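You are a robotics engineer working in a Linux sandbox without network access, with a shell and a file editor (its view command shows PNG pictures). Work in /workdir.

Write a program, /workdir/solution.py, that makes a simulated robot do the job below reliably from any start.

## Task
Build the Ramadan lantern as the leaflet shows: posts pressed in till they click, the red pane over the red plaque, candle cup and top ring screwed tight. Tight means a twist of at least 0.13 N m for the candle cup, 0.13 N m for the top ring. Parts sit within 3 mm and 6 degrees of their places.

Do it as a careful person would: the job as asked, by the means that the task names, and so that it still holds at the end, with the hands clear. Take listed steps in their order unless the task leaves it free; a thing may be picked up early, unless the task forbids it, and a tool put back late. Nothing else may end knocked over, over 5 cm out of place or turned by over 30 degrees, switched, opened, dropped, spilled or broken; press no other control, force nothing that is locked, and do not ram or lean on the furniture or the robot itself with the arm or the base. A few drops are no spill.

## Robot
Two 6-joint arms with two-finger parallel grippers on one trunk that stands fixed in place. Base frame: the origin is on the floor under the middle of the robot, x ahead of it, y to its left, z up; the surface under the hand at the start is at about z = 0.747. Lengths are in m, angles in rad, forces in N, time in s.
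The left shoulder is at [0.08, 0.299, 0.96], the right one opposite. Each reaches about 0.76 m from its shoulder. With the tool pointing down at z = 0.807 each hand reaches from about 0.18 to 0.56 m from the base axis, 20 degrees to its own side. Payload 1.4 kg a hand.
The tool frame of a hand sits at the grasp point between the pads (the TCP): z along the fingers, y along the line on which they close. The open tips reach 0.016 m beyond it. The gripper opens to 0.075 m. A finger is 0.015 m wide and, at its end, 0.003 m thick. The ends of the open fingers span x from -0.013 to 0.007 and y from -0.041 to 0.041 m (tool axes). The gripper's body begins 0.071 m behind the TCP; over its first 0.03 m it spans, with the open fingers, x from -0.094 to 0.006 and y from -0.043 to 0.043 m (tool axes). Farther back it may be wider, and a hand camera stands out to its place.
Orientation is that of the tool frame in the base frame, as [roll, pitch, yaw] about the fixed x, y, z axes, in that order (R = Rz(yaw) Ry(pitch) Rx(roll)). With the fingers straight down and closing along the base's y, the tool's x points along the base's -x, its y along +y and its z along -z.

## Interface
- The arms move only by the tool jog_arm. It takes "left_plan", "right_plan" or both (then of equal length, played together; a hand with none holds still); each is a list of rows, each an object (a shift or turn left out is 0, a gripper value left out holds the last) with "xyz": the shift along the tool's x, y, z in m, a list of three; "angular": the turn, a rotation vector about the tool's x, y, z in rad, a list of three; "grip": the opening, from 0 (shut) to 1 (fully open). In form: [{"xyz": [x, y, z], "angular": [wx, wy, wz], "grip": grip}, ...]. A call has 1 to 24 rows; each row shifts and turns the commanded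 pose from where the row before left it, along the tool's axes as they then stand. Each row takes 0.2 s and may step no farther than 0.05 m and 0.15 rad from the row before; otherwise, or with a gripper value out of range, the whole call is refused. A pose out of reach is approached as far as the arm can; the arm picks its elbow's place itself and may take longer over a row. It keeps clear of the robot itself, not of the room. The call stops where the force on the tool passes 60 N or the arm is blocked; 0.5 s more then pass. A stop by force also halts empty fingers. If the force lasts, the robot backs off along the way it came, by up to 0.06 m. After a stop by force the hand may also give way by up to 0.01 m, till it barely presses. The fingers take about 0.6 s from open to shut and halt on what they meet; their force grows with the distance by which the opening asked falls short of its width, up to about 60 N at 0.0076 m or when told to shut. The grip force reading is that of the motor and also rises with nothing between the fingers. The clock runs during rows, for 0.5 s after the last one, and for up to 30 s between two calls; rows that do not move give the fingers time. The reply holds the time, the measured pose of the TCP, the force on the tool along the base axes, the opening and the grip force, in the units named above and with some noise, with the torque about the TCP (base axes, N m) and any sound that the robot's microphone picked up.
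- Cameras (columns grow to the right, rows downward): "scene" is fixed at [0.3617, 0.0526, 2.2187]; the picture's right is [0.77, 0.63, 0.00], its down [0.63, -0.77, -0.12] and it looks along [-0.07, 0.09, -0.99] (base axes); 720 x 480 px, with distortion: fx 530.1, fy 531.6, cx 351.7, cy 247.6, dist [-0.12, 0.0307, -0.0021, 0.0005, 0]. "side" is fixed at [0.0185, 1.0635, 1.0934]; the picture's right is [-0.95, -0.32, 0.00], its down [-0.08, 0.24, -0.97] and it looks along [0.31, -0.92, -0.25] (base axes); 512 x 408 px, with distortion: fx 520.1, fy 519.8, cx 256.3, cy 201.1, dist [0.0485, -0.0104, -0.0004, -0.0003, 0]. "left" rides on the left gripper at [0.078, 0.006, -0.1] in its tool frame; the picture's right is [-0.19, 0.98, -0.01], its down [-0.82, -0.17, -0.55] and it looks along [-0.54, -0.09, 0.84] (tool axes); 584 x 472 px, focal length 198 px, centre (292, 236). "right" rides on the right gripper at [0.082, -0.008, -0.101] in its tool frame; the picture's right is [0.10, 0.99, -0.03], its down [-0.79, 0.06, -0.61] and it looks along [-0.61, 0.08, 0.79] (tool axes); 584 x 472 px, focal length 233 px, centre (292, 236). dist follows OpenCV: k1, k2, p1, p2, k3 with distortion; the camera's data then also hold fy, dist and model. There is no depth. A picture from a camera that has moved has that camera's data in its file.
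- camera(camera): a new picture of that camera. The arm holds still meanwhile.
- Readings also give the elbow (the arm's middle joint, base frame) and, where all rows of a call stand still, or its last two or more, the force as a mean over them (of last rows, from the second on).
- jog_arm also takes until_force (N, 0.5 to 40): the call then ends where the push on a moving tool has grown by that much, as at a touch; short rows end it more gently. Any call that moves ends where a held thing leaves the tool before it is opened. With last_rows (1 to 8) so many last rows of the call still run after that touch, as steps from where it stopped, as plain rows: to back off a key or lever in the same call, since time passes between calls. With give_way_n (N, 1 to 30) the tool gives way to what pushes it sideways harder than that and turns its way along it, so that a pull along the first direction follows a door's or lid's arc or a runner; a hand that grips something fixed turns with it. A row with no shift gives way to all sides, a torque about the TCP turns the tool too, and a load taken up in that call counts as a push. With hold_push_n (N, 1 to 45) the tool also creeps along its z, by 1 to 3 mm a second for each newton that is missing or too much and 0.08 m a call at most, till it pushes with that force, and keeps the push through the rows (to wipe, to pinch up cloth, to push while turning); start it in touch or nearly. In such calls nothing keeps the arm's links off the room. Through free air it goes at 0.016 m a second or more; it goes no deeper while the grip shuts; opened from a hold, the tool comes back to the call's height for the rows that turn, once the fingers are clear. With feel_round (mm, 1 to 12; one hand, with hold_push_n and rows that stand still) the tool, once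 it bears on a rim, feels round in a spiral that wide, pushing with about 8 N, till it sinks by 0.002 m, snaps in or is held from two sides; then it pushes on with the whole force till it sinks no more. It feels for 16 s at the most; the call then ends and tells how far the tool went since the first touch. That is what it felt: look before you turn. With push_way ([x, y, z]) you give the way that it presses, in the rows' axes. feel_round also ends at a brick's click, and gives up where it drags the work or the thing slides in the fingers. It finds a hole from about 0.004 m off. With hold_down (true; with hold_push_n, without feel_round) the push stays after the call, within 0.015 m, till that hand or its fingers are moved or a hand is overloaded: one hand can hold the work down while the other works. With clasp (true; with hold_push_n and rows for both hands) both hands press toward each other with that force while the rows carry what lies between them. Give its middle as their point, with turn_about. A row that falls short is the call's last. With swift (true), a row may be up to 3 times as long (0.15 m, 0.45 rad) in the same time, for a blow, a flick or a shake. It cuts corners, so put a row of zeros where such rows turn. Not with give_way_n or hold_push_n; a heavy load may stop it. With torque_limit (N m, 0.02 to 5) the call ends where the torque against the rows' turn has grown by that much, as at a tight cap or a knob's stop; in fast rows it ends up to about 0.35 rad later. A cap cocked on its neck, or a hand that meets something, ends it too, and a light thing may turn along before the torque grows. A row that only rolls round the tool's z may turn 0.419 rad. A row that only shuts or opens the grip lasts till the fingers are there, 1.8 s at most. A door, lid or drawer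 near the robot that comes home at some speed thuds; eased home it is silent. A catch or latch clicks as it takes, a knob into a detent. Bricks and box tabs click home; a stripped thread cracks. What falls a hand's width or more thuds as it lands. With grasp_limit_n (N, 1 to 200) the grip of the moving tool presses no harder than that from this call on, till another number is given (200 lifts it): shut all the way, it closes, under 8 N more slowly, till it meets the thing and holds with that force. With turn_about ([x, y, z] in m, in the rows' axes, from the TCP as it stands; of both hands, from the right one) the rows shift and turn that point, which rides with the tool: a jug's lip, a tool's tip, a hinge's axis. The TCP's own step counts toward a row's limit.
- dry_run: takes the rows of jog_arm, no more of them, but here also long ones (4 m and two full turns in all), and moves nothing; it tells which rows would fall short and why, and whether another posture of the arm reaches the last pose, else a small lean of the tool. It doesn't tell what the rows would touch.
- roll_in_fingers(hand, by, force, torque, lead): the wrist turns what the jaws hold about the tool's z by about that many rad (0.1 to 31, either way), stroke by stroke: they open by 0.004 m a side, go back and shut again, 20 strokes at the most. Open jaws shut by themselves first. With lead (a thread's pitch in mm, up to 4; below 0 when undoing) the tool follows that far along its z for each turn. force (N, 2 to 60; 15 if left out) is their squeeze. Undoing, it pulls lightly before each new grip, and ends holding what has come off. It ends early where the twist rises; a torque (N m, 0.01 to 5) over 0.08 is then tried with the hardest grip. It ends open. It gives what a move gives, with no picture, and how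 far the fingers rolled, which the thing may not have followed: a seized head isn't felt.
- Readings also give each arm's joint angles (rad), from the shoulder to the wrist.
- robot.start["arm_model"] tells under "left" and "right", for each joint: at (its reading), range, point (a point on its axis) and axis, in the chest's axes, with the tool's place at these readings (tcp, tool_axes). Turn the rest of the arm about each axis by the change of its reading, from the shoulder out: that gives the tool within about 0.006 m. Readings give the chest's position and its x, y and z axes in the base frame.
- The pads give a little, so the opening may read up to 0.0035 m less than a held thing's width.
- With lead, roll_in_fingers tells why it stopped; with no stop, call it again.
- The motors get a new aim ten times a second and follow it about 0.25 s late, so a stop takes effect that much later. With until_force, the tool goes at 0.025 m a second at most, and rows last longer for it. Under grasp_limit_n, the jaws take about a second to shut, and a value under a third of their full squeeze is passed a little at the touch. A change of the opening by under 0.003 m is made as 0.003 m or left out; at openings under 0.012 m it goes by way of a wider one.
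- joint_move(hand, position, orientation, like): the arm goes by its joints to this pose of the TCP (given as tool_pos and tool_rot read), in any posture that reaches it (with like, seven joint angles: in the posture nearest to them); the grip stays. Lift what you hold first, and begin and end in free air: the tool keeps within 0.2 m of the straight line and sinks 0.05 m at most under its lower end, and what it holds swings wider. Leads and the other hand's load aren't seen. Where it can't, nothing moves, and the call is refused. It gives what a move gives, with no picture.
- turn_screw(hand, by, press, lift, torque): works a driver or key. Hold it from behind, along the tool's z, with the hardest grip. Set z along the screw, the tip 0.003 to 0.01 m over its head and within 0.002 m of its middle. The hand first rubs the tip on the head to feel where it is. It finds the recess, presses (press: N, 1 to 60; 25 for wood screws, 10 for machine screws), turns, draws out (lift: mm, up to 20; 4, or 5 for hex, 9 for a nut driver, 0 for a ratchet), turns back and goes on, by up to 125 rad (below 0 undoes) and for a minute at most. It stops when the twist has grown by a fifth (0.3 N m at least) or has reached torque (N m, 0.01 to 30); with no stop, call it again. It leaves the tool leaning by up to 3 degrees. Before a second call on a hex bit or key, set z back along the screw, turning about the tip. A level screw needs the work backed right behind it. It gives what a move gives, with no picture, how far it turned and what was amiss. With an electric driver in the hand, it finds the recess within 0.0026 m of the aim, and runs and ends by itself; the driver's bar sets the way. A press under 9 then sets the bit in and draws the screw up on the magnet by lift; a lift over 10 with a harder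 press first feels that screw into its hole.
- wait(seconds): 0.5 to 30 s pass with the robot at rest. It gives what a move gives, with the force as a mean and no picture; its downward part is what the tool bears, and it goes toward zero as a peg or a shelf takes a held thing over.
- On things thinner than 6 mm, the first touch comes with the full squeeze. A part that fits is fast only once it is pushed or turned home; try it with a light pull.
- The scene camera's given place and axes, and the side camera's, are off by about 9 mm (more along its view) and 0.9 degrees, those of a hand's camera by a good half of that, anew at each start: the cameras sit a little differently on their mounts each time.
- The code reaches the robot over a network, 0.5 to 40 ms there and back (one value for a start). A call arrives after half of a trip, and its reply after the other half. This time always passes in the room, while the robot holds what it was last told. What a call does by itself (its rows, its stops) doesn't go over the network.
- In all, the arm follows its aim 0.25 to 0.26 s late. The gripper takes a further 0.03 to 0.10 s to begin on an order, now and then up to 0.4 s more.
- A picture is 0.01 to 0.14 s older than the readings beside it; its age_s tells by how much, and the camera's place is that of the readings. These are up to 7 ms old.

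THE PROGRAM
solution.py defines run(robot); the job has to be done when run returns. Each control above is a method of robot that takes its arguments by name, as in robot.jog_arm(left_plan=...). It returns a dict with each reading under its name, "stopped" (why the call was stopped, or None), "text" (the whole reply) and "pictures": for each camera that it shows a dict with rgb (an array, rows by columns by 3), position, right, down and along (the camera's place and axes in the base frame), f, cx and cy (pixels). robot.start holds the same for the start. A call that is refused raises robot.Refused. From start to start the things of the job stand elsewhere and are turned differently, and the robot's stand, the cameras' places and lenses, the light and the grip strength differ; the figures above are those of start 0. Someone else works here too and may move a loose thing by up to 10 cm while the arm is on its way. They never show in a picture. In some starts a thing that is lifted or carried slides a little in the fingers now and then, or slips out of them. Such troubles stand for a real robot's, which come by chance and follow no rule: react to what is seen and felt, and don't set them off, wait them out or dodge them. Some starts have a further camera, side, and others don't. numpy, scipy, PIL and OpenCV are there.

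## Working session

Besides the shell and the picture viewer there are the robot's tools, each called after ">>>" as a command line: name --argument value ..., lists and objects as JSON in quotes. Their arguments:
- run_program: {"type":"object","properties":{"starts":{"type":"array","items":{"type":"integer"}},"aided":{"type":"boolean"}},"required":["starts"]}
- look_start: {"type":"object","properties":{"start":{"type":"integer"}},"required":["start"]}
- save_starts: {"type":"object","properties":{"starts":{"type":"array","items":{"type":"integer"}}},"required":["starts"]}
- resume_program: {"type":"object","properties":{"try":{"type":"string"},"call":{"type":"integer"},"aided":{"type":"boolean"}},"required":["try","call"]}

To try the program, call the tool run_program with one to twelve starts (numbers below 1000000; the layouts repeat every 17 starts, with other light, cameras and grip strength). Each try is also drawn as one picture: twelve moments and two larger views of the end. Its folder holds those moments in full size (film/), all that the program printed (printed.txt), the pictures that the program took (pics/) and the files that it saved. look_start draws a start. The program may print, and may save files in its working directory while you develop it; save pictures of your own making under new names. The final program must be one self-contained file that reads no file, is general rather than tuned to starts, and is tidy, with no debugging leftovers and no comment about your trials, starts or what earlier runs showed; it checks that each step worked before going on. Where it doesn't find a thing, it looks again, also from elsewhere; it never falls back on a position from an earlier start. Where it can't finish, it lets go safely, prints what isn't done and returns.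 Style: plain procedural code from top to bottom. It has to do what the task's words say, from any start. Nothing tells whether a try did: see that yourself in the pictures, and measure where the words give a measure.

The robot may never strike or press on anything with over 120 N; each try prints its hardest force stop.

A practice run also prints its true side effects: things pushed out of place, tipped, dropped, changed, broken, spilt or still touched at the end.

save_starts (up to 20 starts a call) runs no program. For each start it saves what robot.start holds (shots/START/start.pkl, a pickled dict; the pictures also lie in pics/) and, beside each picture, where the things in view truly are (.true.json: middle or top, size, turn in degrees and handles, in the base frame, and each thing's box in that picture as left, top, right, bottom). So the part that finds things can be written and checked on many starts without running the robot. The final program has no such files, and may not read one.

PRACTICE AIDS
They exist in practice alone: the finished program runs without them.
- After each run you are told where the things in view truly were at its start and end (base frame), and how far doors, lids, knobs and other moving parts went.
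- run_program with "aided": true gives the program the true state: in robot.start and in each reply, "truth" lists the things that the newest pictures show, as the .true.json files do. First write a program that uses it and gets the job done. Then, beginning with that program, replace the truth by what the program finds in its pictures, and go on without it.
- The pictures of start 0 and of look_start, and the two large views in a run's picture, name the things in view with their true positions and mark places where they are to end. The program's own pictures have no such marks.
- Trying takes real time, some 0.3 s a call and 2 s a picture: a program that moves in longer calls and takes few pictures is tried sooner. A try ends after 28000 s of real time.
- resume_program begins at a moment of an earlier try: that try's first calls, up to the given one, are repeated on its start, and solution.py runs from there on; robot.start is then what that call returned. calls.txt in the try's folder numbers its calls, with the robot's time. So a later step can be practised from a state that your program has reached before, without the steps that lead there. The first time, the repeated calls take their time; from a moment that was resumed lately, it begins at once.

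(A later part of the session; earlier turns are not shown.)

>>> run_program --starts '[63,64,65,66,67,77,68,72,70,79,88,69]' --aided false

```text
start 63: the program ran to its end; ended at 1458 s after 1009 calls; force stops 0; side effects: none; picture: runs/037_start63/film.png
truly, at the start (base frame, m): lantern plinth middle [0.53, -0.008, 0.773], turned -39.0 degrees; lantern candle middle [0.655, -0.314, 0.789], turned -14.0 degrees; red glass pane middle [0.41, -0.327, 0.822], turned 70.0 degrees; blue glass pane middle [0.539, -0.369, 0.822], turned 75.0 degrees; yellow glass pane middle [0.358, -0.337, 0.822], turned 75.0 degrees; green glass pane middle [0.461, -0.363, 0.822], turned 68.0 degrees; lantern roof middle [0.436, -0.159, 0.81], turned 80.0 degrees; candle cup middle [0.453, 0.26, 0.786], turned 133.0 degrees; corner post middle [0.347, 0.397, 0.829], turned 103.0 degrees; corner post middle [0.397, 0.304, 0.829], turned 96.0 degrees; corner post middle [0.437, 0.407, 0.83], turned -80.0 degrees; corner post middle [0.464, 0.318, 0.829], turned 84.0 degrees; top ring middle [0.564, 0.347, 0.778], turned -175.0 degrees; post board middle [0.492, 0.319, 0.771], turned -80.0 degrees; pane board middle [0.498, -0.299, 0.774], turned -105.0 degrees
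truly, at the end (base frame, m): lantern plinth middle [0.375, 0.068, 0.773], turned -98.0 degrees; lantern candle middle [0.376, 0.067, 0.824], turned 88.0 degrees; red glass pane middle [0.336, 0.074, 0.831], turned 82.0 degrees; blue glass pane middle [0.37, 0.027, 0.831], turned -8.0 degrees; yellow glass pane middle [0.416, 0.062, 0.831], turned 82.0 degrees; green glass pane middle [0.382, 0.107, 0.831], turned -8.0 degrees; lantern roof middle [0.376, 0.068, 0.918], turned 171.0 degrees; candle cup middle [0.376, 0.068, 0.795], turned -52.0 degrees; corner post middle [0.422, 0.102, 0.827], turned 82.0 degrees; corner post middle [0.411, 0.022, 0.827], turned 81.0 degrees; corner post middle [0.342, 0.113, 0.827], turned -7.0 degrees; corner post middle [0.331, 0.033, 0.827], turned 171.0 degrees; top ring middle [0.376, 0.068, 0.974], turned 10.0 degrees; small yellow t-shirt middle [0.48, 0.593, 0.796], its own corners (two of the hem, then the upper outer ends) [[0.561, 0.544, 0.765], [0.387, 0.515, 0.768], [0.413, 0.585, 0.764], [0.501, 0.597, 0.764]], the middle of its top edge [0.414, 0.607, 0.765], 18% lying open; washing tub middle [0.488, 0.583, 0.804], turned 3.0 degrees; pane board middle [0.498, -0.299, 0.774], turned -105.0 degrees
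built ['plinth', 'cup', 'candle', 'post 4', 'post 3', 'post 2', 'post 1', 'yellow', 'green', 'blue', 'red', 'roof', 'ring']
The lantern is built.

start 64: the program ran to its end; ended at 1546 s after 1070 calls; force stops 0; side effects: none; picture: runs/037_start64/film.png
truly, at the start (base frame, m): lantern plinth middle [0.474, 0.08, 0.757], turned -75.0 degrees; lantern candle middle [0.555, -0.25, 0.784], turned 11.0 degrees; red glass pane middle [0.331, -0.392, 0.807], turned -76.0 degrees; yellow glass pane middle [0.473, -0.338, 0.807], turned 104.0 degrees; blue glass pane middle [0.535, -0.337, 0.807], turned 112.0 degrees; green glass pane middle [0.386, -0.38, 0.807], turned -78.0 degrees; lantern roof middle [0.385, -0.17, 0.795], turned 38.0 degrees; candle cup middle [0.532, 0.45, 0.77], turned -177.0 degrees; corner post middle [0.316, 0.446, 0.814], turned -89.0 degrees; corner post middle [0.344, 0.375, 0.813], turned 105.0 degrees; corner post middle [0.385, 0.447, 0.814], turned -89.0 degrees; corner post middle [0.405, 0.366, 0.813], turned 79.0 degrees; top ring middle [0.452, 0.341, 0.762], turned 104.0 degrees; pane board middle [0.451, -0.303, 0.758], turned -82.0 degrees; post board middle [0.425, 0.351, 0.754], turned -89.0 degrees
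truly, at the end (base frame, m): lantern plinth middle [0.325, 0.062, 0.757], turned -81.0 degrees; lantern candle middle [0.325, 0.062, 0.808], turned -106.0 degrees; red glass pane middle [0.285, 0.055, 0.815], turned 99.0 degrees; yellow glass pane middle [0.332, 0.021, 0.815], turned -171.0 degrees; blue glass pane middle [0.366, 0.068, 0.815], turned -81.0 degrees; green glass pane middle [0.319, 0.102, 0.815], turned 9.0 degrees; lantern roof middle [0.326, 0.062, 0.904], turned 8.0 degrees; candle cup middle [0.326, 0.062, 0.779], turned 69.0 degrees; corner post middle [0.372, 0.028, 0.811], turned -172.0 degrees; corner post middle [0.291, 0.015, 0.811], turned 8.0 degrees; corner post middle [0.36, 0.109, 0.811], turned -172.0 degrees; corner post middle [0.279, 0.096, 0.811], turned 8.0 degrees; top ring middle [0.326, 0.062, 0.96], turned 31.0 degrees; small yellow t-shirt middle [0.42, 0.633, 0.779], its own corners (two of the hem, then the upper outer ends) [[0.502, 0.586, 0.748], [0.328, 0.553, 0.752], [0.353, 0.623, 0.747], [0.441, 0.637, 0.747]], the middle of its top edge [0.354, 0.645, 0.748], 18% lying open; washing tub middle [0.428, 0.624, 0.785], turned 4.0 degrees; pane board middle [0.451, -0.303, 0.758], turned -82.0 degrees
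built ['plinth', 'cup', 'candle', 'post 3', 'post 4', 'post 1', 'post 2', 'blue', 'green', 'yellow', 'red', 'roof', 'ring']
Trouble: the left hand can't reach that far.
The lantern is built.

start 65: the program ran to its end; ended at 1689 s after 1143 calls; force stops 0; side effects: none; picture: runs/037_start65/film.png
truly, at the start (base frame, m): lantern plinth middle [0.44, 0.028, 0.756], turned 122.0 degrees; lantern candle middle [0.519, -0.173, 0.771], turned -142.0 degrees; red glass pane middle [0.406, -0.356, 0.804], turned 94.0 degrees; yellow glass pane middle [0.357, -0.333, 0.804], turned 69.0 degrees; green glass pane middle [0.321, -0.349, 0.804], turned 86.0 degrees; blue glass pane middle [0.462, -0.36, 0.804], turned 87.0 degrees; lantern roof middle [0.313, -0.201, 0.791], turned 12.0 degrees; candle cup middle [0.423, 0.25, 0.768], turned 33.0 degrees; corner post middle [0.332, 0.422, 0.811], turned -92.0 degrees; corner post middle [0.33, 0.356, 0.811], turned -92.0 degrees; corner post middle [0.398, 0.42, 0.811], turned -92.0 degrees; corner post middle [0.396, 0.354, 0.811], turned -92.0 degrees; top ring middle [0.521, 0.445, 0.755], turned 15.0 degrees; post board middle [0.433, 0.325, 0.753], turned -92.0 degrees; pane board middle [0.431, -0.3, 0.757], turned -94.0 degrees; lantern leaflet middle [0.688, 0.084, 0.874], turned -87.0 degrees
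truly, at the end (base frame, m): lantern plinth middle [0.326, 0.053, 0.756], turned 94.0 degrees; lantern candle middle [0.326, 0.053, 0.805], turned 119.0 degrees; red glass pane middle [0.365, 0.055, 0.812], turned -86.0 degrees; yellow glass pane middle [0.323, 0.093, 0.812], turned 4.0 degrees; green glass pane middle [0.287, 0.05, 0.812], turned -86.0 degrees; blue glass pane middle [0.328, 0.014, 0.812], turned -176.0 degrees; lantern roof middle [0.326, 0.053, 0.898], turned 93.0 degrees; candle cup middle [0.325, 0.053, 0.777], turned 48.0 degrees; corner post middle [0.367, 0.016, 0.808], turned -176.0 degrees; corner post middle [0.289, 0.011, 0.808], turned 93.0 degrees; corner post middle [0.283, 0.09, 0.808], turned 94.0 degrees; corner post middle [0.362, 0.095, 0.808], turned -176.0 degrees; top ring middle [0.326, 0.053, 0.952], turned 5.0 degrees; small yellow t-shirt middle [0.436, 0.602, 0.778], its own corners (two of the hem, then the upper outer ends) [[0.515, 0.549, 0.747], [0.339, 0.528, 0.751], [0.368, 0.597, 0.747], [0.457, 0.605, 0.747]], the middle of its top edge [0.371, 0.619, 0.747], 18% lying open; washing tub middle [0.443, 0.592, 0.785], turned 0.0 degrees; pane board middle [0.431, -0.3, 0.757], turned -94.0 degrees
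built ['plinth', 'cup', 'candle', 'post 3', 'post 4', 'post 1', 'post 2', 'green', 'blue', 'yellow', 'red', 'roof', 'ring']
Trouble: the post 3 has slid in the jaws.
Trouble: stopped in row 4 (left hand): the held thing left the tool; the commanded pose is now the measured one.
Trouble: stopped in row 4 (left hand): the held thing left the tool; the commanded pose is now the measured one.
The lantern is built.

start 66: the program ran to its end; ended at 1736 s after 1072 calls; force stops 0; side effects: none; picture: runs/037_start66/film.png
truly, at the start (base frame, m): lantern plinth middle [0.426, 0.122, 0.76], turned -88.0 degrees; lantern candle middle [0.499, -0.416, 0.788], turned -29.0 degrees; red glass pane middle [0.273, -0.348, 0.811], turned -94.0 degrees; green glass pane middle [0.466, -0.349, 0.811], turned 76.0 degrees; blue glass pane middle [0.311, -0.35, 0.811], turned -102.0 degrees; yellow glass pane middle [0.37, -0.35, 0.811], turned 78.0 degrees; lantern roof middle [0.344, -0.22, 0.801], turned 131.0 degrees; candle cup middle [0.415, 0.283, 0.773], turned -146.0 degrees; corner post middle [0.336, 0.428, 0.818], turned 92.0 degrees; corner post middle [0.32, 0.379, 0.819], turned -94.0 degrees; corner post middle [0.388, 0.422, 0.818], turned 81.0 degrees; corner post middle [0.39, 0.374, 0.819], turned -94.0 degrees; top ring middle [0.309, 0.32, 0.764], turned -124.0 degrees; post board middle [0.429, 0.342, 0.757], turned -94.0 degrees; pane board middle [0.392, -0.296, 0.761], turned -94.0 degrees; lantern leaflet middle [0.675, 0.051, 0.877], turned -94.0 degrees
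truly, at the end (base frame, m): lantern plinth middle [0.283, 0.046, 0.76], turned -152.0 degrees; lantern candle middle [0.284, 0.046, 0.812], turned 43.0 degrees; red glass pane middle [0.264, 0.083, 0.82], turned 28.0 degrees; green glass pane middle [0.246, 0.025, 0.82], turned 118.0 degrees; blue glass pane middle [0.304, 0.008, 0.82], turned 28.0 degrees; yellow glass pane middle [0.321, 0.066, 0.82], turned -62.0 degrees; lantern roof middle [0.284, 0.046, 0.912], turned 117.0 degrees; candle cup middle [0.284, 0.046, 0.782], turned -112.0 degrees; corner post middle [0.266, -0.012, 0.816], turned 28.0 degrees; corner post middle [0.341, 0.028, 0.816], turned -152.0 degrees; corner post middle [0.227, 0.063, 0.816], turned -62.0 degrees; corner post middle [0.301, 0.103, 0.816], turned -62.0 degrees; top ring middle [0.284, 0.046, 0.97], turned -124.0 degrees; small yellow t-shirt middle [0.446, 0.615, 0.781], its own corners (two of the hem, then the upper outer ends) [[0.522, 0.559, 0.75], [0.345, 0.547, 0.753], [0.378, 0.614, 0.749], [0.467, 0.617, 0.749]], the middle of its top edge [0.381, 0.636, 0.75], 18% lying open; washing tub middle [0.453, 0.605, 0.784], turned -3.0 degrees; pane board middle [0.392, -0.296, 0.761], turned -94.0 degrees
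built ['plinth', 'cup', 'candle', 'post 3', 'post 4', 'post 1', 'post 2', 'blue', 'yellow', 'green', 'red', 'roof', 'ring']
The lantern is built.

start 67: the program ran to its end; ended at 1559 s after 998 calls; force stops 0; side effects: none; picture: runs/037_start67/film.png
truly, at the start (base frame, m): lantern plinth middle [0.489, 0.125, 0.76], turned 99.0 degrees; lantern candle middle [0.516, -0.243, 0.789], turned -150.0 degrees; red glass pane middle [0.382, -0.31, 0.813], turned -97.0 degrees; yellow glass pane middle [0.419, -0.324, 0.813], turned 80.0 degrees; green glass pane middle [0.302, -0.298, 0.813], turned -83.0 degrees; blue glass pane middle [0.264, -0.294, 0.813], turned 83.0 degrees; lantern roof middle [0.353, -0.134, 0.802], turned 51.0 degrees; candle cup middle [0.382, 0.298, 0.774], turned 151.0 degrees; corner post middle [0.35, 0.49, 0.821], turned -96.0 degrees; corner post middle [0.343, 0.418, 0.821], turned -96.0 degrees; corner post middle [0.422, 0.483, 0.821], turned -96.0 degrees; corner post middle [0.415, 0.411, 0.821], turned 84.0 degrees; top ring middle [0.517, 0.38, 0.765], turned 23.0 degrees; post board middle [0.453, 0.376, 0.757], turned -96.0 degrees; pane board middle [0.388, -0.249, 0.761], turned -97.0 degrees; lantern leaflet middle [0.69, 0.066, 0.877], turned -94.0 degrees
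truly, at the end (base frame, m): lantern plinth middle [0.304, 0.058, 0.76], turned 80.0 degrees; lantern candle middle [0.303, 0.058, 0.814], turned -129.0 degrees; red glass pane middle [0.345, 0.051, 0.822], turned 80.0 degrees; yellow glass pane middle [0.31, 0.101, 0.822], turned 170.0 degrees; green glass pane middle [0.26, 0.066, 0.822], turned -100.0 degrees; blue glass pane middle [0.296, 0.016, 0.822], turned -10.0 degrees; lantern roof middle [0.303, 0.058, 0.916], turned 79.0 degrees; candle cup middle [0.303, 0.058, 0.783], turned 57.0 degrees; corner post middle [0.338, 0.008, 0.818], turned 169.0 degrees; corner post middle [0.252, 0.024, 0.818], turned 170.0 degrees; corner post middle [0.268, 0.109, 0.818], turned 169.0 degrees; corner post middle [0.353, 0.093, 0.818], turned 80.0 degrees; top ring middle [0.303, 0.058, 0.976], turned -154.0 degrees; small yellow t-shirt middle [0.476, 0.653, 0.781], its own corners (two of the hem, then the upper outer ends) [[0.552, 0.595, 0.75], [0.375, 0.587, 0.754], [0.409, 0.653, 0.749], [0.498, 0.655, 0.749]], the middle of its top edge [0.413, 0.675, 0.75], 18% lying open; washing tub middle [0.483, 0.643, 0.784], turned -4.0 degrees; pane board middle [0.388, -0.249, 0.761], turned -97.0 degrees
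built ['plinth', 'cup', 'candle', 'post 3', 'post 4', 'post 1', 'post 2', 'green', 'blue', 'yellow', 'red', 'roof', 'ring']
Trouble: the cup has slipped out.
The lantern is built.

start 77: the program ran to its end; ended at 1815 s after 1019 calls; force stops 0; side effects: fn board b is still touched; fn board b was pushed out of place; picture: runs/037_start77/film.png
truly, at the start (base frame, m): lantern plinth middle [0.412, 0.341, 0.771], turned 133.0 degrees; lantern candle middle [0.676, 0.191, 0.799], turned -165.0 degrees; red glass pane middle [0.541, 0.019, 0.822], turned -71.0 degrees; blue glass pane middle [0.669, 0.079, 0.822], turned -81.0 degrees; yellow glass pane middle [0.612, 0.059, 0.822], turned 104.0 degrees; green glass pane middle [0.587, 0.059, 0.822], turned 113.0 degrees; lantern roof middle [0.553, 0.176, 0.812], turned -166.0 degrees; candle cup middle [0.232, 0.756, 0.784], turned 116.0 degrees; corner post middle [0.046, 0.61, 0.83], turned -48.0 degrees; corner post middle [0.094, 0.558, 0.83], turned 132.0 degrees; corner post middle [0.08, 0.644, 0.829], turned -52.0 degrees; corner post middle [0.145, 0.605, 0.83], turned 132.0 degrees; top ring middle [0.183, 0.582, 0.776], turned -158.0 degrees; post board middle [0.195, 0.61, 0.768], turned -48.0 degrees; small yellow t-shirt middle [0.006, 0.832, 0.793], its own corners (two of the hem, then the upper outer ends) [[0.1, 0.845, 0.762], [-0.017, 0.713, 0.765], [-0.041, 0.784, 0.761], [0.02, 0.848, 0.761]], the middle of its top edge [-0.053, 0.801, 0.762], 18% lying open; washing tub middle [0.019, 0.83, 0.801], turned 42.0 degrees
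truly, at the end (base frame, m): lantern plinth middle [0.308, 0.528, 0.771], turned 131.0 degrees; lantern candle middle [0.308, 0.528, 0.823], turned -77.0 degrees; red glass pane middle [0.339, 0.556, 0.831], turned 131.0 degrees; blue glass pane middle [0.28, 0.56, 0.831], turned 41.0 degrees; yellow glass pane middle [0.276, 0.5, 0.831], turned -49.0 degrees; green glass pane middle [0.335, 0.496, 0.831], turned -139.0 degrees; lantern roof middle [0.231, 0.374, 0.787], turned -116.0 degrees; candle cup middle [0.308, 0.528, 0.793], turned 126.0 degrees; corner post middle [0.312, 0.587, 0.827], turned -49.0 degrees; corner post middle [0.367, 0.523, 0.827], turned 131.0 degrees; corner post middle [0.248, 0.532, 0.827], turned -49.0 degrees; corner post middle [0.303, 0.469, 0.827], turned 130.0 degrees; top ring middle [0.137, 0.616, 0.776], turned -160.0 degrees; pane board middle [0.139, 0.578, 1.063], turned 52.0 degrees; post board middle [0.149, 0.644, 0.768], turned -49.0 degrees; lantern leaflet middle [0.584, 0.562, 0.889], turned -49.0 degrees
built ['plinth', 'cup', 'candle', 'post 4', 'post 2', 'post 1', 'post 3', 'yellow', 'green', 'blue', 'red', 'roof']
uble: the ring has slipped out.
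Trouble: the ring is no longer there.
Trouble: the lantern is not where it was.
Trouble: the lantern or its plaque is not to be seen.
Trouble: the lantern or its plaque is not to be seen.
Trouble: the lantern or its plaque is not to be seen.
Traceback (most recent call last):
RuntimeError: the lantern or its plaque is not to be seen
During handling of the above exception, another exception occurred:
Traceback (most recent call last):
KeyError: 'too many troubles'

start 68: the program ran to its end; ended at 1492 s after 1003 calls; force stops 0; side effects: none; picture: runs/037_start68/film.png
truly, at the start (base frame, m): lantern plinth middle [0.357, 0.129, 0.761], turned 100.0 degrees; lantern candle middle [0.394, -0.147, 0.788], turned -9.0 degrees; red glass pane middle [0.232, -0.193, 0.809], turned -107.0 degrees; blue glass pane middle [0.422, -0.215, 0.809], turned 86.0 degrees; yellow glass pane middle [0.331, -0.239, 0.809], turned 83.0 degrees; green glass pane middle [0.309, -0.222, 0.809], turned -100.0 degrees; lantern roof middle [0.287, -0.075, 0.8], turned 28.0 degrees; candle cup middle [0.265, 0.347, 0.773], turned -63.0 degrees; corner post middle [0.239, 0.555, 0.816], turned -89.0 degrees; corner post middle [0.242, 0.469, 0.815], turned -99.0 degrees; corner post middle [0.292, 0.574, 0.815], turned 98.0 degrees; corner post middle [0.328, 0.484, 0.815], turned 78.0 degrees; top ring middle [0.4, 0.588, 0.76], turned 19.0 degrees; post board middle [0.345, 0.463, 0.758], turned -89.0 degrees; pane board middle [0.355, -0.173, 0.762], turned -97.0 degrees; small yellow t-shirt middle [0.327, 0.738, 0.784], its own corners (two of the hem, then the upper outer ends) [[0.408, 0.69, 0.753], [0.234, 0.661, 0.756], [0.26, 0.731, 0.752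], [0.348, 0.742, 0.752]], the middle of its top edge [0.261, 0.752, 0.753], 18% lying open
truly, at the end (base frame, m): lantern plinth middle [0.324, 0.103, 0.761], turned 93.0 degrees; lantern candle middle [0.324, 0.103, 0.81], turned -132.0 degrees; red glass pane middle [0.363, 0.105, 0.818], turned -87.0 degrees; blue glass pane middle [0.322, 0.142, 0.818], turned 3.0 degrees; yellow glass pane middle [0.284, 0.1, 0.818], turned 93.0 degrees; green glass pane middle [0.326, 0.063, 0.818], turned -177.0 degrees; lantern roof middle [0.324, 0.103, 0.904], turned 3.0 degrees; candle cup middle [0.323, 0.103, 0.782], turned 102.0 degrees; corner post middle [0.365, 0.065, 0.814], turned -176.0 degrees; corner post middle [0.361, 0.144, 0.814], turned -87.0 degrees; corner post middle [0.282, 0.14, 0.814], turned 4.0 degrees; corner post middle [0.286, 0.061, 0.814], turned -87.0 degrees; top ring middle [0.324, 0.103, 0.958], turned -139.0 degrees; post board middle [0.344, 0.463, 0.758], turned -89.0 degrees; small yellow t-shirt middle [0.327, 0.738, 0.784], its own corners (two of the hem, then the upper outer ends) [[0.408, 0.69, 0.753], [0.234, 0.661, 0.756], [0.26, 0.731, 0.752], [0.348, 0.742, 0.752]], the middle of its top edge [0.261, 0.752, 0.753], 18% lying open; washing tub middle [0.335, 0.729, 0.789], turned 3.0 degrees
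built ['plinth', 'cup', 'candle', 'post 3', 'post 4', 'post 1', 'post 2', 'yellow', 'green', 'blue', 'red', 'roof', 'ring']
Trouble: out of reach.
The lantern is built.

start 72: the program ran to its end; ended at 1841 s after 1155 calls; force stops 0; side effects: none; picture: runs/037_start72/film.png
truly, at the start (base frame, m): lantern plinth middle [0.486, 0.422, 0.765], turned -51.0 degrees; lantern candle middle [0.746, 0.223, 0.792], turned -54.0 degrees; red glass pane middle [0.634, 0.019, 0.814], turned -40.0 degrees; blue glass pane middle [0.716, 0.149, 0.814], turned -41.0 degrees; yellow glass pane middle [0.664, 0.074, 0.814], turned 142.0 degrees; green glass pane middle [0.755, 0.182, 0.814], turned 144.0 degrees; lantern roof middle [0.551, 0.177, 0.804], turned 93.0 degrees; candle cup middle [0.27, 0.506, 0.778], turned -80.0 degrees; corner post middle [0.078, 0.598, 0.821], turned -59.0 degrees; corner post middle [0.112, 0.541, 0.821], turned -59.0 degrees; corner post middle [0.143, 0.61, 0.82], turned 34.0 degrees; corner post middle [0.169, 0.576, 0.821], turned -59.0 degrees; top ring middle [0.202, 0.617, 0.77], turned -74.0 degrees; post board middle [0.216, 0.571, 0.762], turned -59.0 degrees; small yellow t-shirt middle [0.001, 0.774, 0.787], its own corners (two of the hem, then the upper outer ends) [[0.092, 0.8, 0.756], [-0.006, 0.653, 0.76], [-0.04, 0.72, 0.756], [0.012, 0.792, 0.756]], the middle of its top edge [-0.055, 0.736, 0.757], 18% lying open; washing tub middle [0.013, 0.774, 0.79], turned 50.0 degrees
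truly, at the end (base frame, m): lantern plinth middle [0.382, 0.406, 0.765], turned -133.0 degrees; red glass pane middle [0.354, 0.433, 0.822], turned 47.0 degrees; blue glass pane middle [0.356, 0.377, 0.822], turned -43.0 degrees; yellow glass pane middle [0.412, 0.379, 0.822], turned -133.0 degrees; green glass pane middle [0.409, 0.435, 0.822], turned 138.0 degrees; lantern roof middle [0.383, 0.407, 0.908], turned 137.0 degrees; candle cup middle [0.383, 0.406, 0.786], turned 11.0 degrees; corner post middle [0.439, 0.408, 0.818], turned -132.0 degrees; corner post middle [0.381, 0.462, 0.818], turned -133.0 degrees; corner post middle [0.385, 0.35, 0.818], turned 48.0 degrees; corner post middle [0.327, 0.404, 0.818], turned -132.0 degrees; top ring middle [0.383, 0.407, 0.963], turned 38.0 degrees; post board middle [0.216, 0.571, 0.762], turned -59.0 degrees
built ['plinth', 'cup', 'candle', 'post 4', 'post 3', 'post 1', 'post 2', 'yellow', 'green', 'blue', 'red', 'roof', 'ring']
The lantern is built.

start 70: the program ran to its end; ended at 1635 s after 1031 calls; force stops 0; side effects: none; picture: runs/037_start70/film.png
truly, at the start (base frame, m): lantern plinth middle [0.471, 0.037, 0.762], turned 42.0 degrees; lantern candle middle [0.556, -0.297, 0.791], turned 171.0 degrees; red glass pane middle [0.482, -0.377, 0.814], turned 90.0 degrees; yellow glass pane middle [0.369, -0.406, 0.814], turned -63.0 degrees; green glass pane middle [0.423, -0.371, 0.814], turned -93.0 degrees; blue glass pane middle [0.338, -0.401, 0.814], turned 107.0 degrees; lantern roof middle [0.348, -0.223, 0.804], turned 58.0 degrees; candle cup middle [0.596, 0.351, 0.775], turned -44.0 degrees; corner post middle [0.365, 0.396, 0.822], turned -95.0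 degrees; corner post middle [0.353, 0.3, 0.821], turned -84.0 degrees; corner post middle [0.416, 0.401, 0.821], turned -177.0 degrees; corner post middle [0.417, 0.342, 0.821], turned 91.0 degrees; top ring middle [0.507, 0.298, 0.767], turned -34.0 degrees; pane board middle [0.426, -0.326, 0.763], turned -76.0 degrees; post board middle [0.469, 0.285, 0.759], turned -95.0 degrees
truly, at the end (base frame, m): lantern plinth middle [0.338, -0.031, 0.762], turned 8.0 degrees; lantern candle middle [0.339, -0.03, 0.815], turned 74.0 degrees; yellow glass pane middle [0.38, -0.024, 0.823], turned 98.0 degrees; green glass pane middle [0.332, 0.013, 0.823], turned 8.0 degrees; blue glass pane middle [0.296, -0.037, 0.823], turned -82.0 degrees; lantern roof middle [0.338, -0.03, 0.916], turned 7.0 degrees; candle cup middle [0.338, -0.03, 0.785], turned -4.0 degrees; corner post middle [0.387, -0.066, 0.819], turned -172.0 degrees; corner post middle [0.302, -0.078, 0.819], turned 98.0 degrees; corner post middle [0.375, 0.018, 0.819], turned 8.0 degrees; corner post middle [0.29, 0.006, 0.819], turned 8.0 degrees; top ring middle [0.338, -0.03, 0.975], turned 173.0 degrees; pane board middle [0.426, -0.326, 0.763], turned -76.0 degrees; small yellow t-shirt middle [0.498, 0.558, 0.784], its own corners (two of the hem, then the upper outer ends) [[0.574, 0.502, 0.752], [0.398, 0.489, 0.756], [0.43, 0.557, 0.752], [0.519, 0.56, 0.752]], the middle of its top edge [0.434, 0.578, 0.753], 18% lying open; washing tub middle [0.505, 0.548, 0.789], turned -2.0 degrees
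built ['plinth', 'cup', 'candle', 'post 3', 'post 4', 'post 1', 'post 2', 'green', 'blue', 'yellow', 'red', 'roof', 'ring']
Trouble: the roof doesn't seem to sit right.
The lantern is built.

start 79: the program ran to its end; ended at 992 s after 571 calls; force stops 0; side effects: none; picture: runs/037_start79/film.png
truly, at the start (base frame, m): lantern plinth middle [0.39, -0.067, 0.771], turned -1.0 degrees; lantern candle middle [0.429, -0.339, 0.8], turned -29.0 degrees; red glass pane middle [0.386, -0.414, 0.824], turned -77.0 degrees; blue glass pane middle [0.268, -0.394, 0.824], turned 89.0 degrees; yellow glass pane middle [0.35, -0.406, 0.824], turned 90.0 degrees; green glass pane middle [0.231, -0.405, 0.824], turned -90.0 degrees; lantern roof middle [0.292, -0.248, 0.813], turned -49.0 degrees; candle cup middle [0.441, 0.239, 0.784], turned 136.0 degrees; corner post middle [0.321, 0.396, 0.831], turned -94.0 degrees; corner post middle [0.315, 0.324, 0.831], turned -94.0 degrees; corner post middle [0.393, 0.391, 0.831], turned -94.0 degrees; corner post middle [0.365, 0.312, 0.83], turned 83.0 degrees; top ring middle [0.523, 0.362, 0.776], turned 72.0 degrees; pane board middle [0.349, -0.344, 0.772], turned -90.0 degrees; post board middle [0.426, 0.285, 0.768], turned -94.0 degrees; lantern leaflet middle [0.633, -0.12, 0.888], turned -96.0 degrees
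truly, at the end (base frame, m): lantern plinth middle [0.284, 0.041, 0.771], turned -61.0 degrees; lantern candle middle [0.285, 0.041, 0.825], turned -77.0 degrees; red glass pane middle [0.386, -0.414, 0.824], turned -77.0 degrees; blue glass pane middle [0.268, -0.394, 0.824], turned 89.0 degrees; yellow glass pane middle [0.35, -0.406, 0.824], turned 90.0 degrees; green glass pane middle [0.231, -0.405, 0.824], turned -90.0 degrees; lantern roof middle [0.292, -0.248, 0.813], turned -49.0 degrees; candle cup middle [0.285, 0.041, 0.794], turned 146.0 degrees; corner post middle [0.344, 0.024, 0.828], turned -151.0 degrees; corner post middle [0.268, -0.018, 0.828], turned -151.0 degrees; corner post middle [0.441, 0.424, 0.773], turned 56.0 degrees; corner post middle [0.226, 0.058, 0.828], turned 29.0 degrees; top ring middle [0.523, 0.362, 0.776], turned 72.0 degrees; post board middle [0.426, 0.285, 0.768], turned -94.0 degrees; small yellow t-shirt middle [0.457, 0.584, 0.792], its own corners (two of the hem, then the upper outer ends) [[0.529, 0.521, 0.761], [0.351, 0.523, 0.765], [0.39, 0.588, 0.76], [0.479, 0.584, 0.76]], the middle of its top edge [0.395, 0.61, 0.761], 19% lying open; washing tub middle [0.464, 0.573, 0.797], turned -7.0 degrees
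built ['plinth', 'cup', 'candle', 'post 3', 'post 4', 'post 1']
Trouble: the post 2 has slipped out.
Trouble: no hand can take the post 2.
Trouble: no hand can take the post 2.
Trouble: no hand can take the post 2.
Trouble: no hand can take the post 2.
Trouble: no hand can take the post 2.
Traceback (most recent call last):
RuntimeError: no hand can take the post 2
During handling of the above exception, another exception occurred:
Traceback (most recent call last):
KeyError: 'too many troubles'

start 88: the program ran to its end; ended at 1788 s after 1151 calls; force stops 0; side effects: none; picture: runs/037_start88/film.png
truly, at the start (base frame, m): lantern plinth middle [0.423, 0.258, 0.756], turned -133.0 degrees; lantern candle middle [0.595, 0.085, 0.784], turned 58.0 degrees; red glass pane middle [0.656, 0.048, 0.807], turned -63.0 degrees; yellow glass pane middle [0.528, -0.069, 0.807], turned -50.0 degrees; green glass pane middle [0.626, -0.007, 0.807], turned -41.0 degrees; blue glass pane middle [0.592, -0.032, 0.807], turned -49.0 degrees; lantern roof middle [0.42, 0.076, 0.793], turned -45.0 degrees; candle cup middle [0.288, 0.479, 0.769], turned 174.0 degrees; corner post middle [0.058, 0.547, 0.814], turned 36.0 degrees; corner post middle [0.098, 0.49, 0.814], turned 125.0 degrees; corner post middle [0.115, 0.587, 0.814], turned -55.0 degrees; corner post middle [0.155, 0.53, 0.814], turned 125.0 degrees; top ring middle [0.214, 0.575, 0.76], turned 82.0 degrees; small yellow t-shirt middle [0.021, 0.746, 0.777], its own corners (two of the hem, then the upper outer ends) [[0.115, 0.756, 0.746], [-0.007, 0.628, 0.75], [-0.028, 0.699, 0.746], [0.035, 0.762, 0.746]], the middle of its top edge [-0.04, 0.717, 0.746], 18% lying open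; washing tub middle [0.033, 0.743, 0.783], turned 40.0 degrees; post board middle [0.205, 0.528, 0.753], turned -55.0 degrees
truly, at the end (base frame, m): lantern plinth middle [0.411, 0.357, 0.756], turned 140.0 degrees; lantern candle middle [0.411, 0.356, 0.808], turned 85.0 degrees; red glass pane middle [0.437, 0.388, 0.816], turned -40.0 degrees; yellow glass pane middle [0.378, 0.383, 0.816], turned 50.0 degrees; green glass pane middle [0.384, 0.324, 0.816], turned -40.0 degrees; blue glass pane middle [0.443, 0.329, 0.816], turned 50.0 degrees; lantern roof middle [0.41, 0.356, 0.907], turned -41.0 degrees; candle cup middle [0.41, 0.356, 0.778], turned 120.0 degrees; corner post middle [0.405, 0.415, 0.811], turned 51.0 degrees; corner post middle [0.415, 0.297, 0.811], turned -40.0 degrees; corner post middle [0.351, 0.351, 0.811], turned -130.0 degrees; corner post middle [0.47, 0.361, 0.811], turned 50.0 degrees; top ring middle [0.41, 0.356, 0.965], turned 91.0 degrees; post board middle [0.205, 0.528, 0.753], turned -55.0 degrees; lantern leaflet middle [0.589, 0.456, 0.873], turned -50.0 degrees; small yellow t-shirt middle [0.021, 0.746, 0.777], its own corners (two of the hem, then the upper outer ends) [[0.115, 0.756, 0.746], [-0.007, 0.628, 0.75], [-0.028, 0.699, 0.746], [0.035, 0.762, 0.746]], the middle of its top edge [-0.04, 0.717, 0.746], 18% lying open
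built ['plinth', 'cup', 'candle', 'post 1', 'post 2', 'post 4', 'post 3', 'green', 'blue', 'yellow', 'red', 'roof', 'ring']
Trouble: the cup is no longer there.
Trouble: the post 1 has slid in the jaws.
The lantern is built.

start 69: the program ran to its end; ended at 1877 s after 1206 calls; force stops 0; side effects: none; picture: runs/037_start69/film.png
truly, at the start (base frame, m): lantern plinth middle [0.449, 0.159, 0.767], turned 58.0 degrees; lantern candle middle [0.562, -0.276, 0.796], turned -27.0 degrees; red glass pane middle [0.439, -0.235, 0.82], turned -90.0 degrees; blue glass pane middle [0.475, -0.229, 0.82], turned 101.0 degrees; green glass pane middle [0.379, -0.235, 0.82], turned 90.0 degrees; yellow glass pane middle [0.319, -0.234, 0.82], turned -90.0 degrees; lantern roof middle [0.405, -0.094, 0.81], turned 7.0 degrees; candle cup middle [0.543, 0.33, 0.781], turned -4.0 degrees; corner post middle [0.321, 0.537, 0.827], turned 175.0 degrees; corner post middle [0.322, 0.486, 0.828], turned -92.0 degrees; corner post middle [0.394, 0.529, 0.827], turned 99.0 degrees; corner post middle [0.372, 0.476, 0.827], turned 76.0 degrees; top ring middle [0.467, 0.442, 0.772], turned 129.0 degrees; post board middle [0.435, 0.451, 0.764], turned -92.0 degrees; pane board middle [0.437, -0.173, 0.769], turned -90.0 degrees
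truly, at the end (base frame, m): lantern plinth middle [0.306, 0.085, 0.767], turned 12.0 degrees; lantern candle middle [0.307, 0.086, 0.821], turned 25.0 degrees; red glass pane middle [0.315, 0.044, 0.829], turned -168.0 degrees; blue glass pane middle [0.348, 0.095, 0.829], turned 102.0 degrees; green glass pane middle [0.297, 0.128, 0.829], turned 12.0 degrees; yellow glass pane middle [0.264, 0.076, 0.829], turned -78.0 degrees; lantern roof middle [0.306, 0.086, 0.923], turned 12.0 degrees; candle cup middle [0.306, 0.086, 0.79], turned 24.0 degrees; corner post middle [0.358, 0.052, 0.825], turned 102.0 degrees; corner post middle [0.273, 0.034, 0.825], turned 103.0 degrees; corner post middle [0.255, 0.119, 0.825], turned -78.0 degrees; corner post middle [0.34, 0.137, 0.825], turned 12.0 degrees; top ring middle [0.306, 0.086, 0.983], turned -153.0 degrees; post board middle [0.435, 0.451, 0.764], turned -92.0 degrees; small yellow t-shirt middle [0.451, 0.727, 0.789], its own corners (two of the hem, then the upper outer ends) [[0.53, 0.673, 0.758], [0.354, 0.654, 0.761], [0.384, 0.723, 0.757], [0.472, 0.729, 0.757]], the middle of its top edge [0.386, 0.744, 0.758], 18% lying open; washing tub middle [0.459, 0.717, 0.796], turned 0.0 degrees
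built ['plinth', 'cup', 'candle', 'post 2', 'post 3', 'post 4', 'post 1', 'green', 'yellow', 'blue', 'red', 'roof', 'ring']
Trouble: no good grip on the ring is found.
Trouble: stopped in row 1 (left hand): the held thing left the tool; the commanded pose is now the measured one.
The lantern is built.
```

```bash
cd /workdir && ls runs | tail -15 && cat runs/037_start77/log.txt | grep -v "^#" | tail -80
```

```text
036_start61
036_start62
036_start71
037_start63
037_start64
037_start65
037_start66
037_start67
037_start68
037_start69
037_start70
037_start72
037_start77
037_start79
037_start88
Trouble: the ring has slipped out.
Trouble: the ring is no longer there.
Trouble: the lantern is not where it was.
Trouble: the lantern or its plaque is not to be seen.
Trouble: the lantern or its plaque is not to be seen.
Trouble: the lantern or its plaque is not to be seen.
Traceback (most recent call last):
  File "solution.py", line 2146, in persist
    find_lantern()
    ~~~~~~~~~~~~^^
  File "solution.py", line 1715, in find_lantern
    require(not built[0]['gone'], 'the lantern or its plaque is not to be seen')
    ~~~~~~~^^^^^^^^^^^^^^^^^^^^^^^^^^^^^^^^^^^^^^^^^^^^^^^^^^^^^^^^^^^^^^^^^^^^^
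  File "solution.py", line 1415, in require
    raise RuntimeError(trouble)
RuntimeError: the lantern or its plaque is not to be seen

During handling of the above exception, another exception occurred:

Traceback (most recent call last):
  File "solution.py", line 2241, in run
    try: _run(Proxy(robot))
         ~~~~^^^^^^^^^^^^^^
  File "solution.py", line 2191, in run
    undone = build() if persist(survey, []) else ['whole lantern']
             ~~~~~^^
  File "solution.py", line 2179, in build
    done = persist(mount, name)
  File "solution.py", line 2152, in persist
    checkpoint(f"trouble{DEV['calls']}")  # DEV
    ~~~~~~~~~~^^^^^^^^^^^^^^^^^^^^^^^^^^
  File "solution.py", line 2219, in checkpoint
    if DEV['n'] > DEV['retries']: raise KeyError('too many troubles')
                                  ^^^^^^^^^^^^^^^^^^^^^^^^^^^^^^^^^^^
KeyError: 'too many troubles'
```

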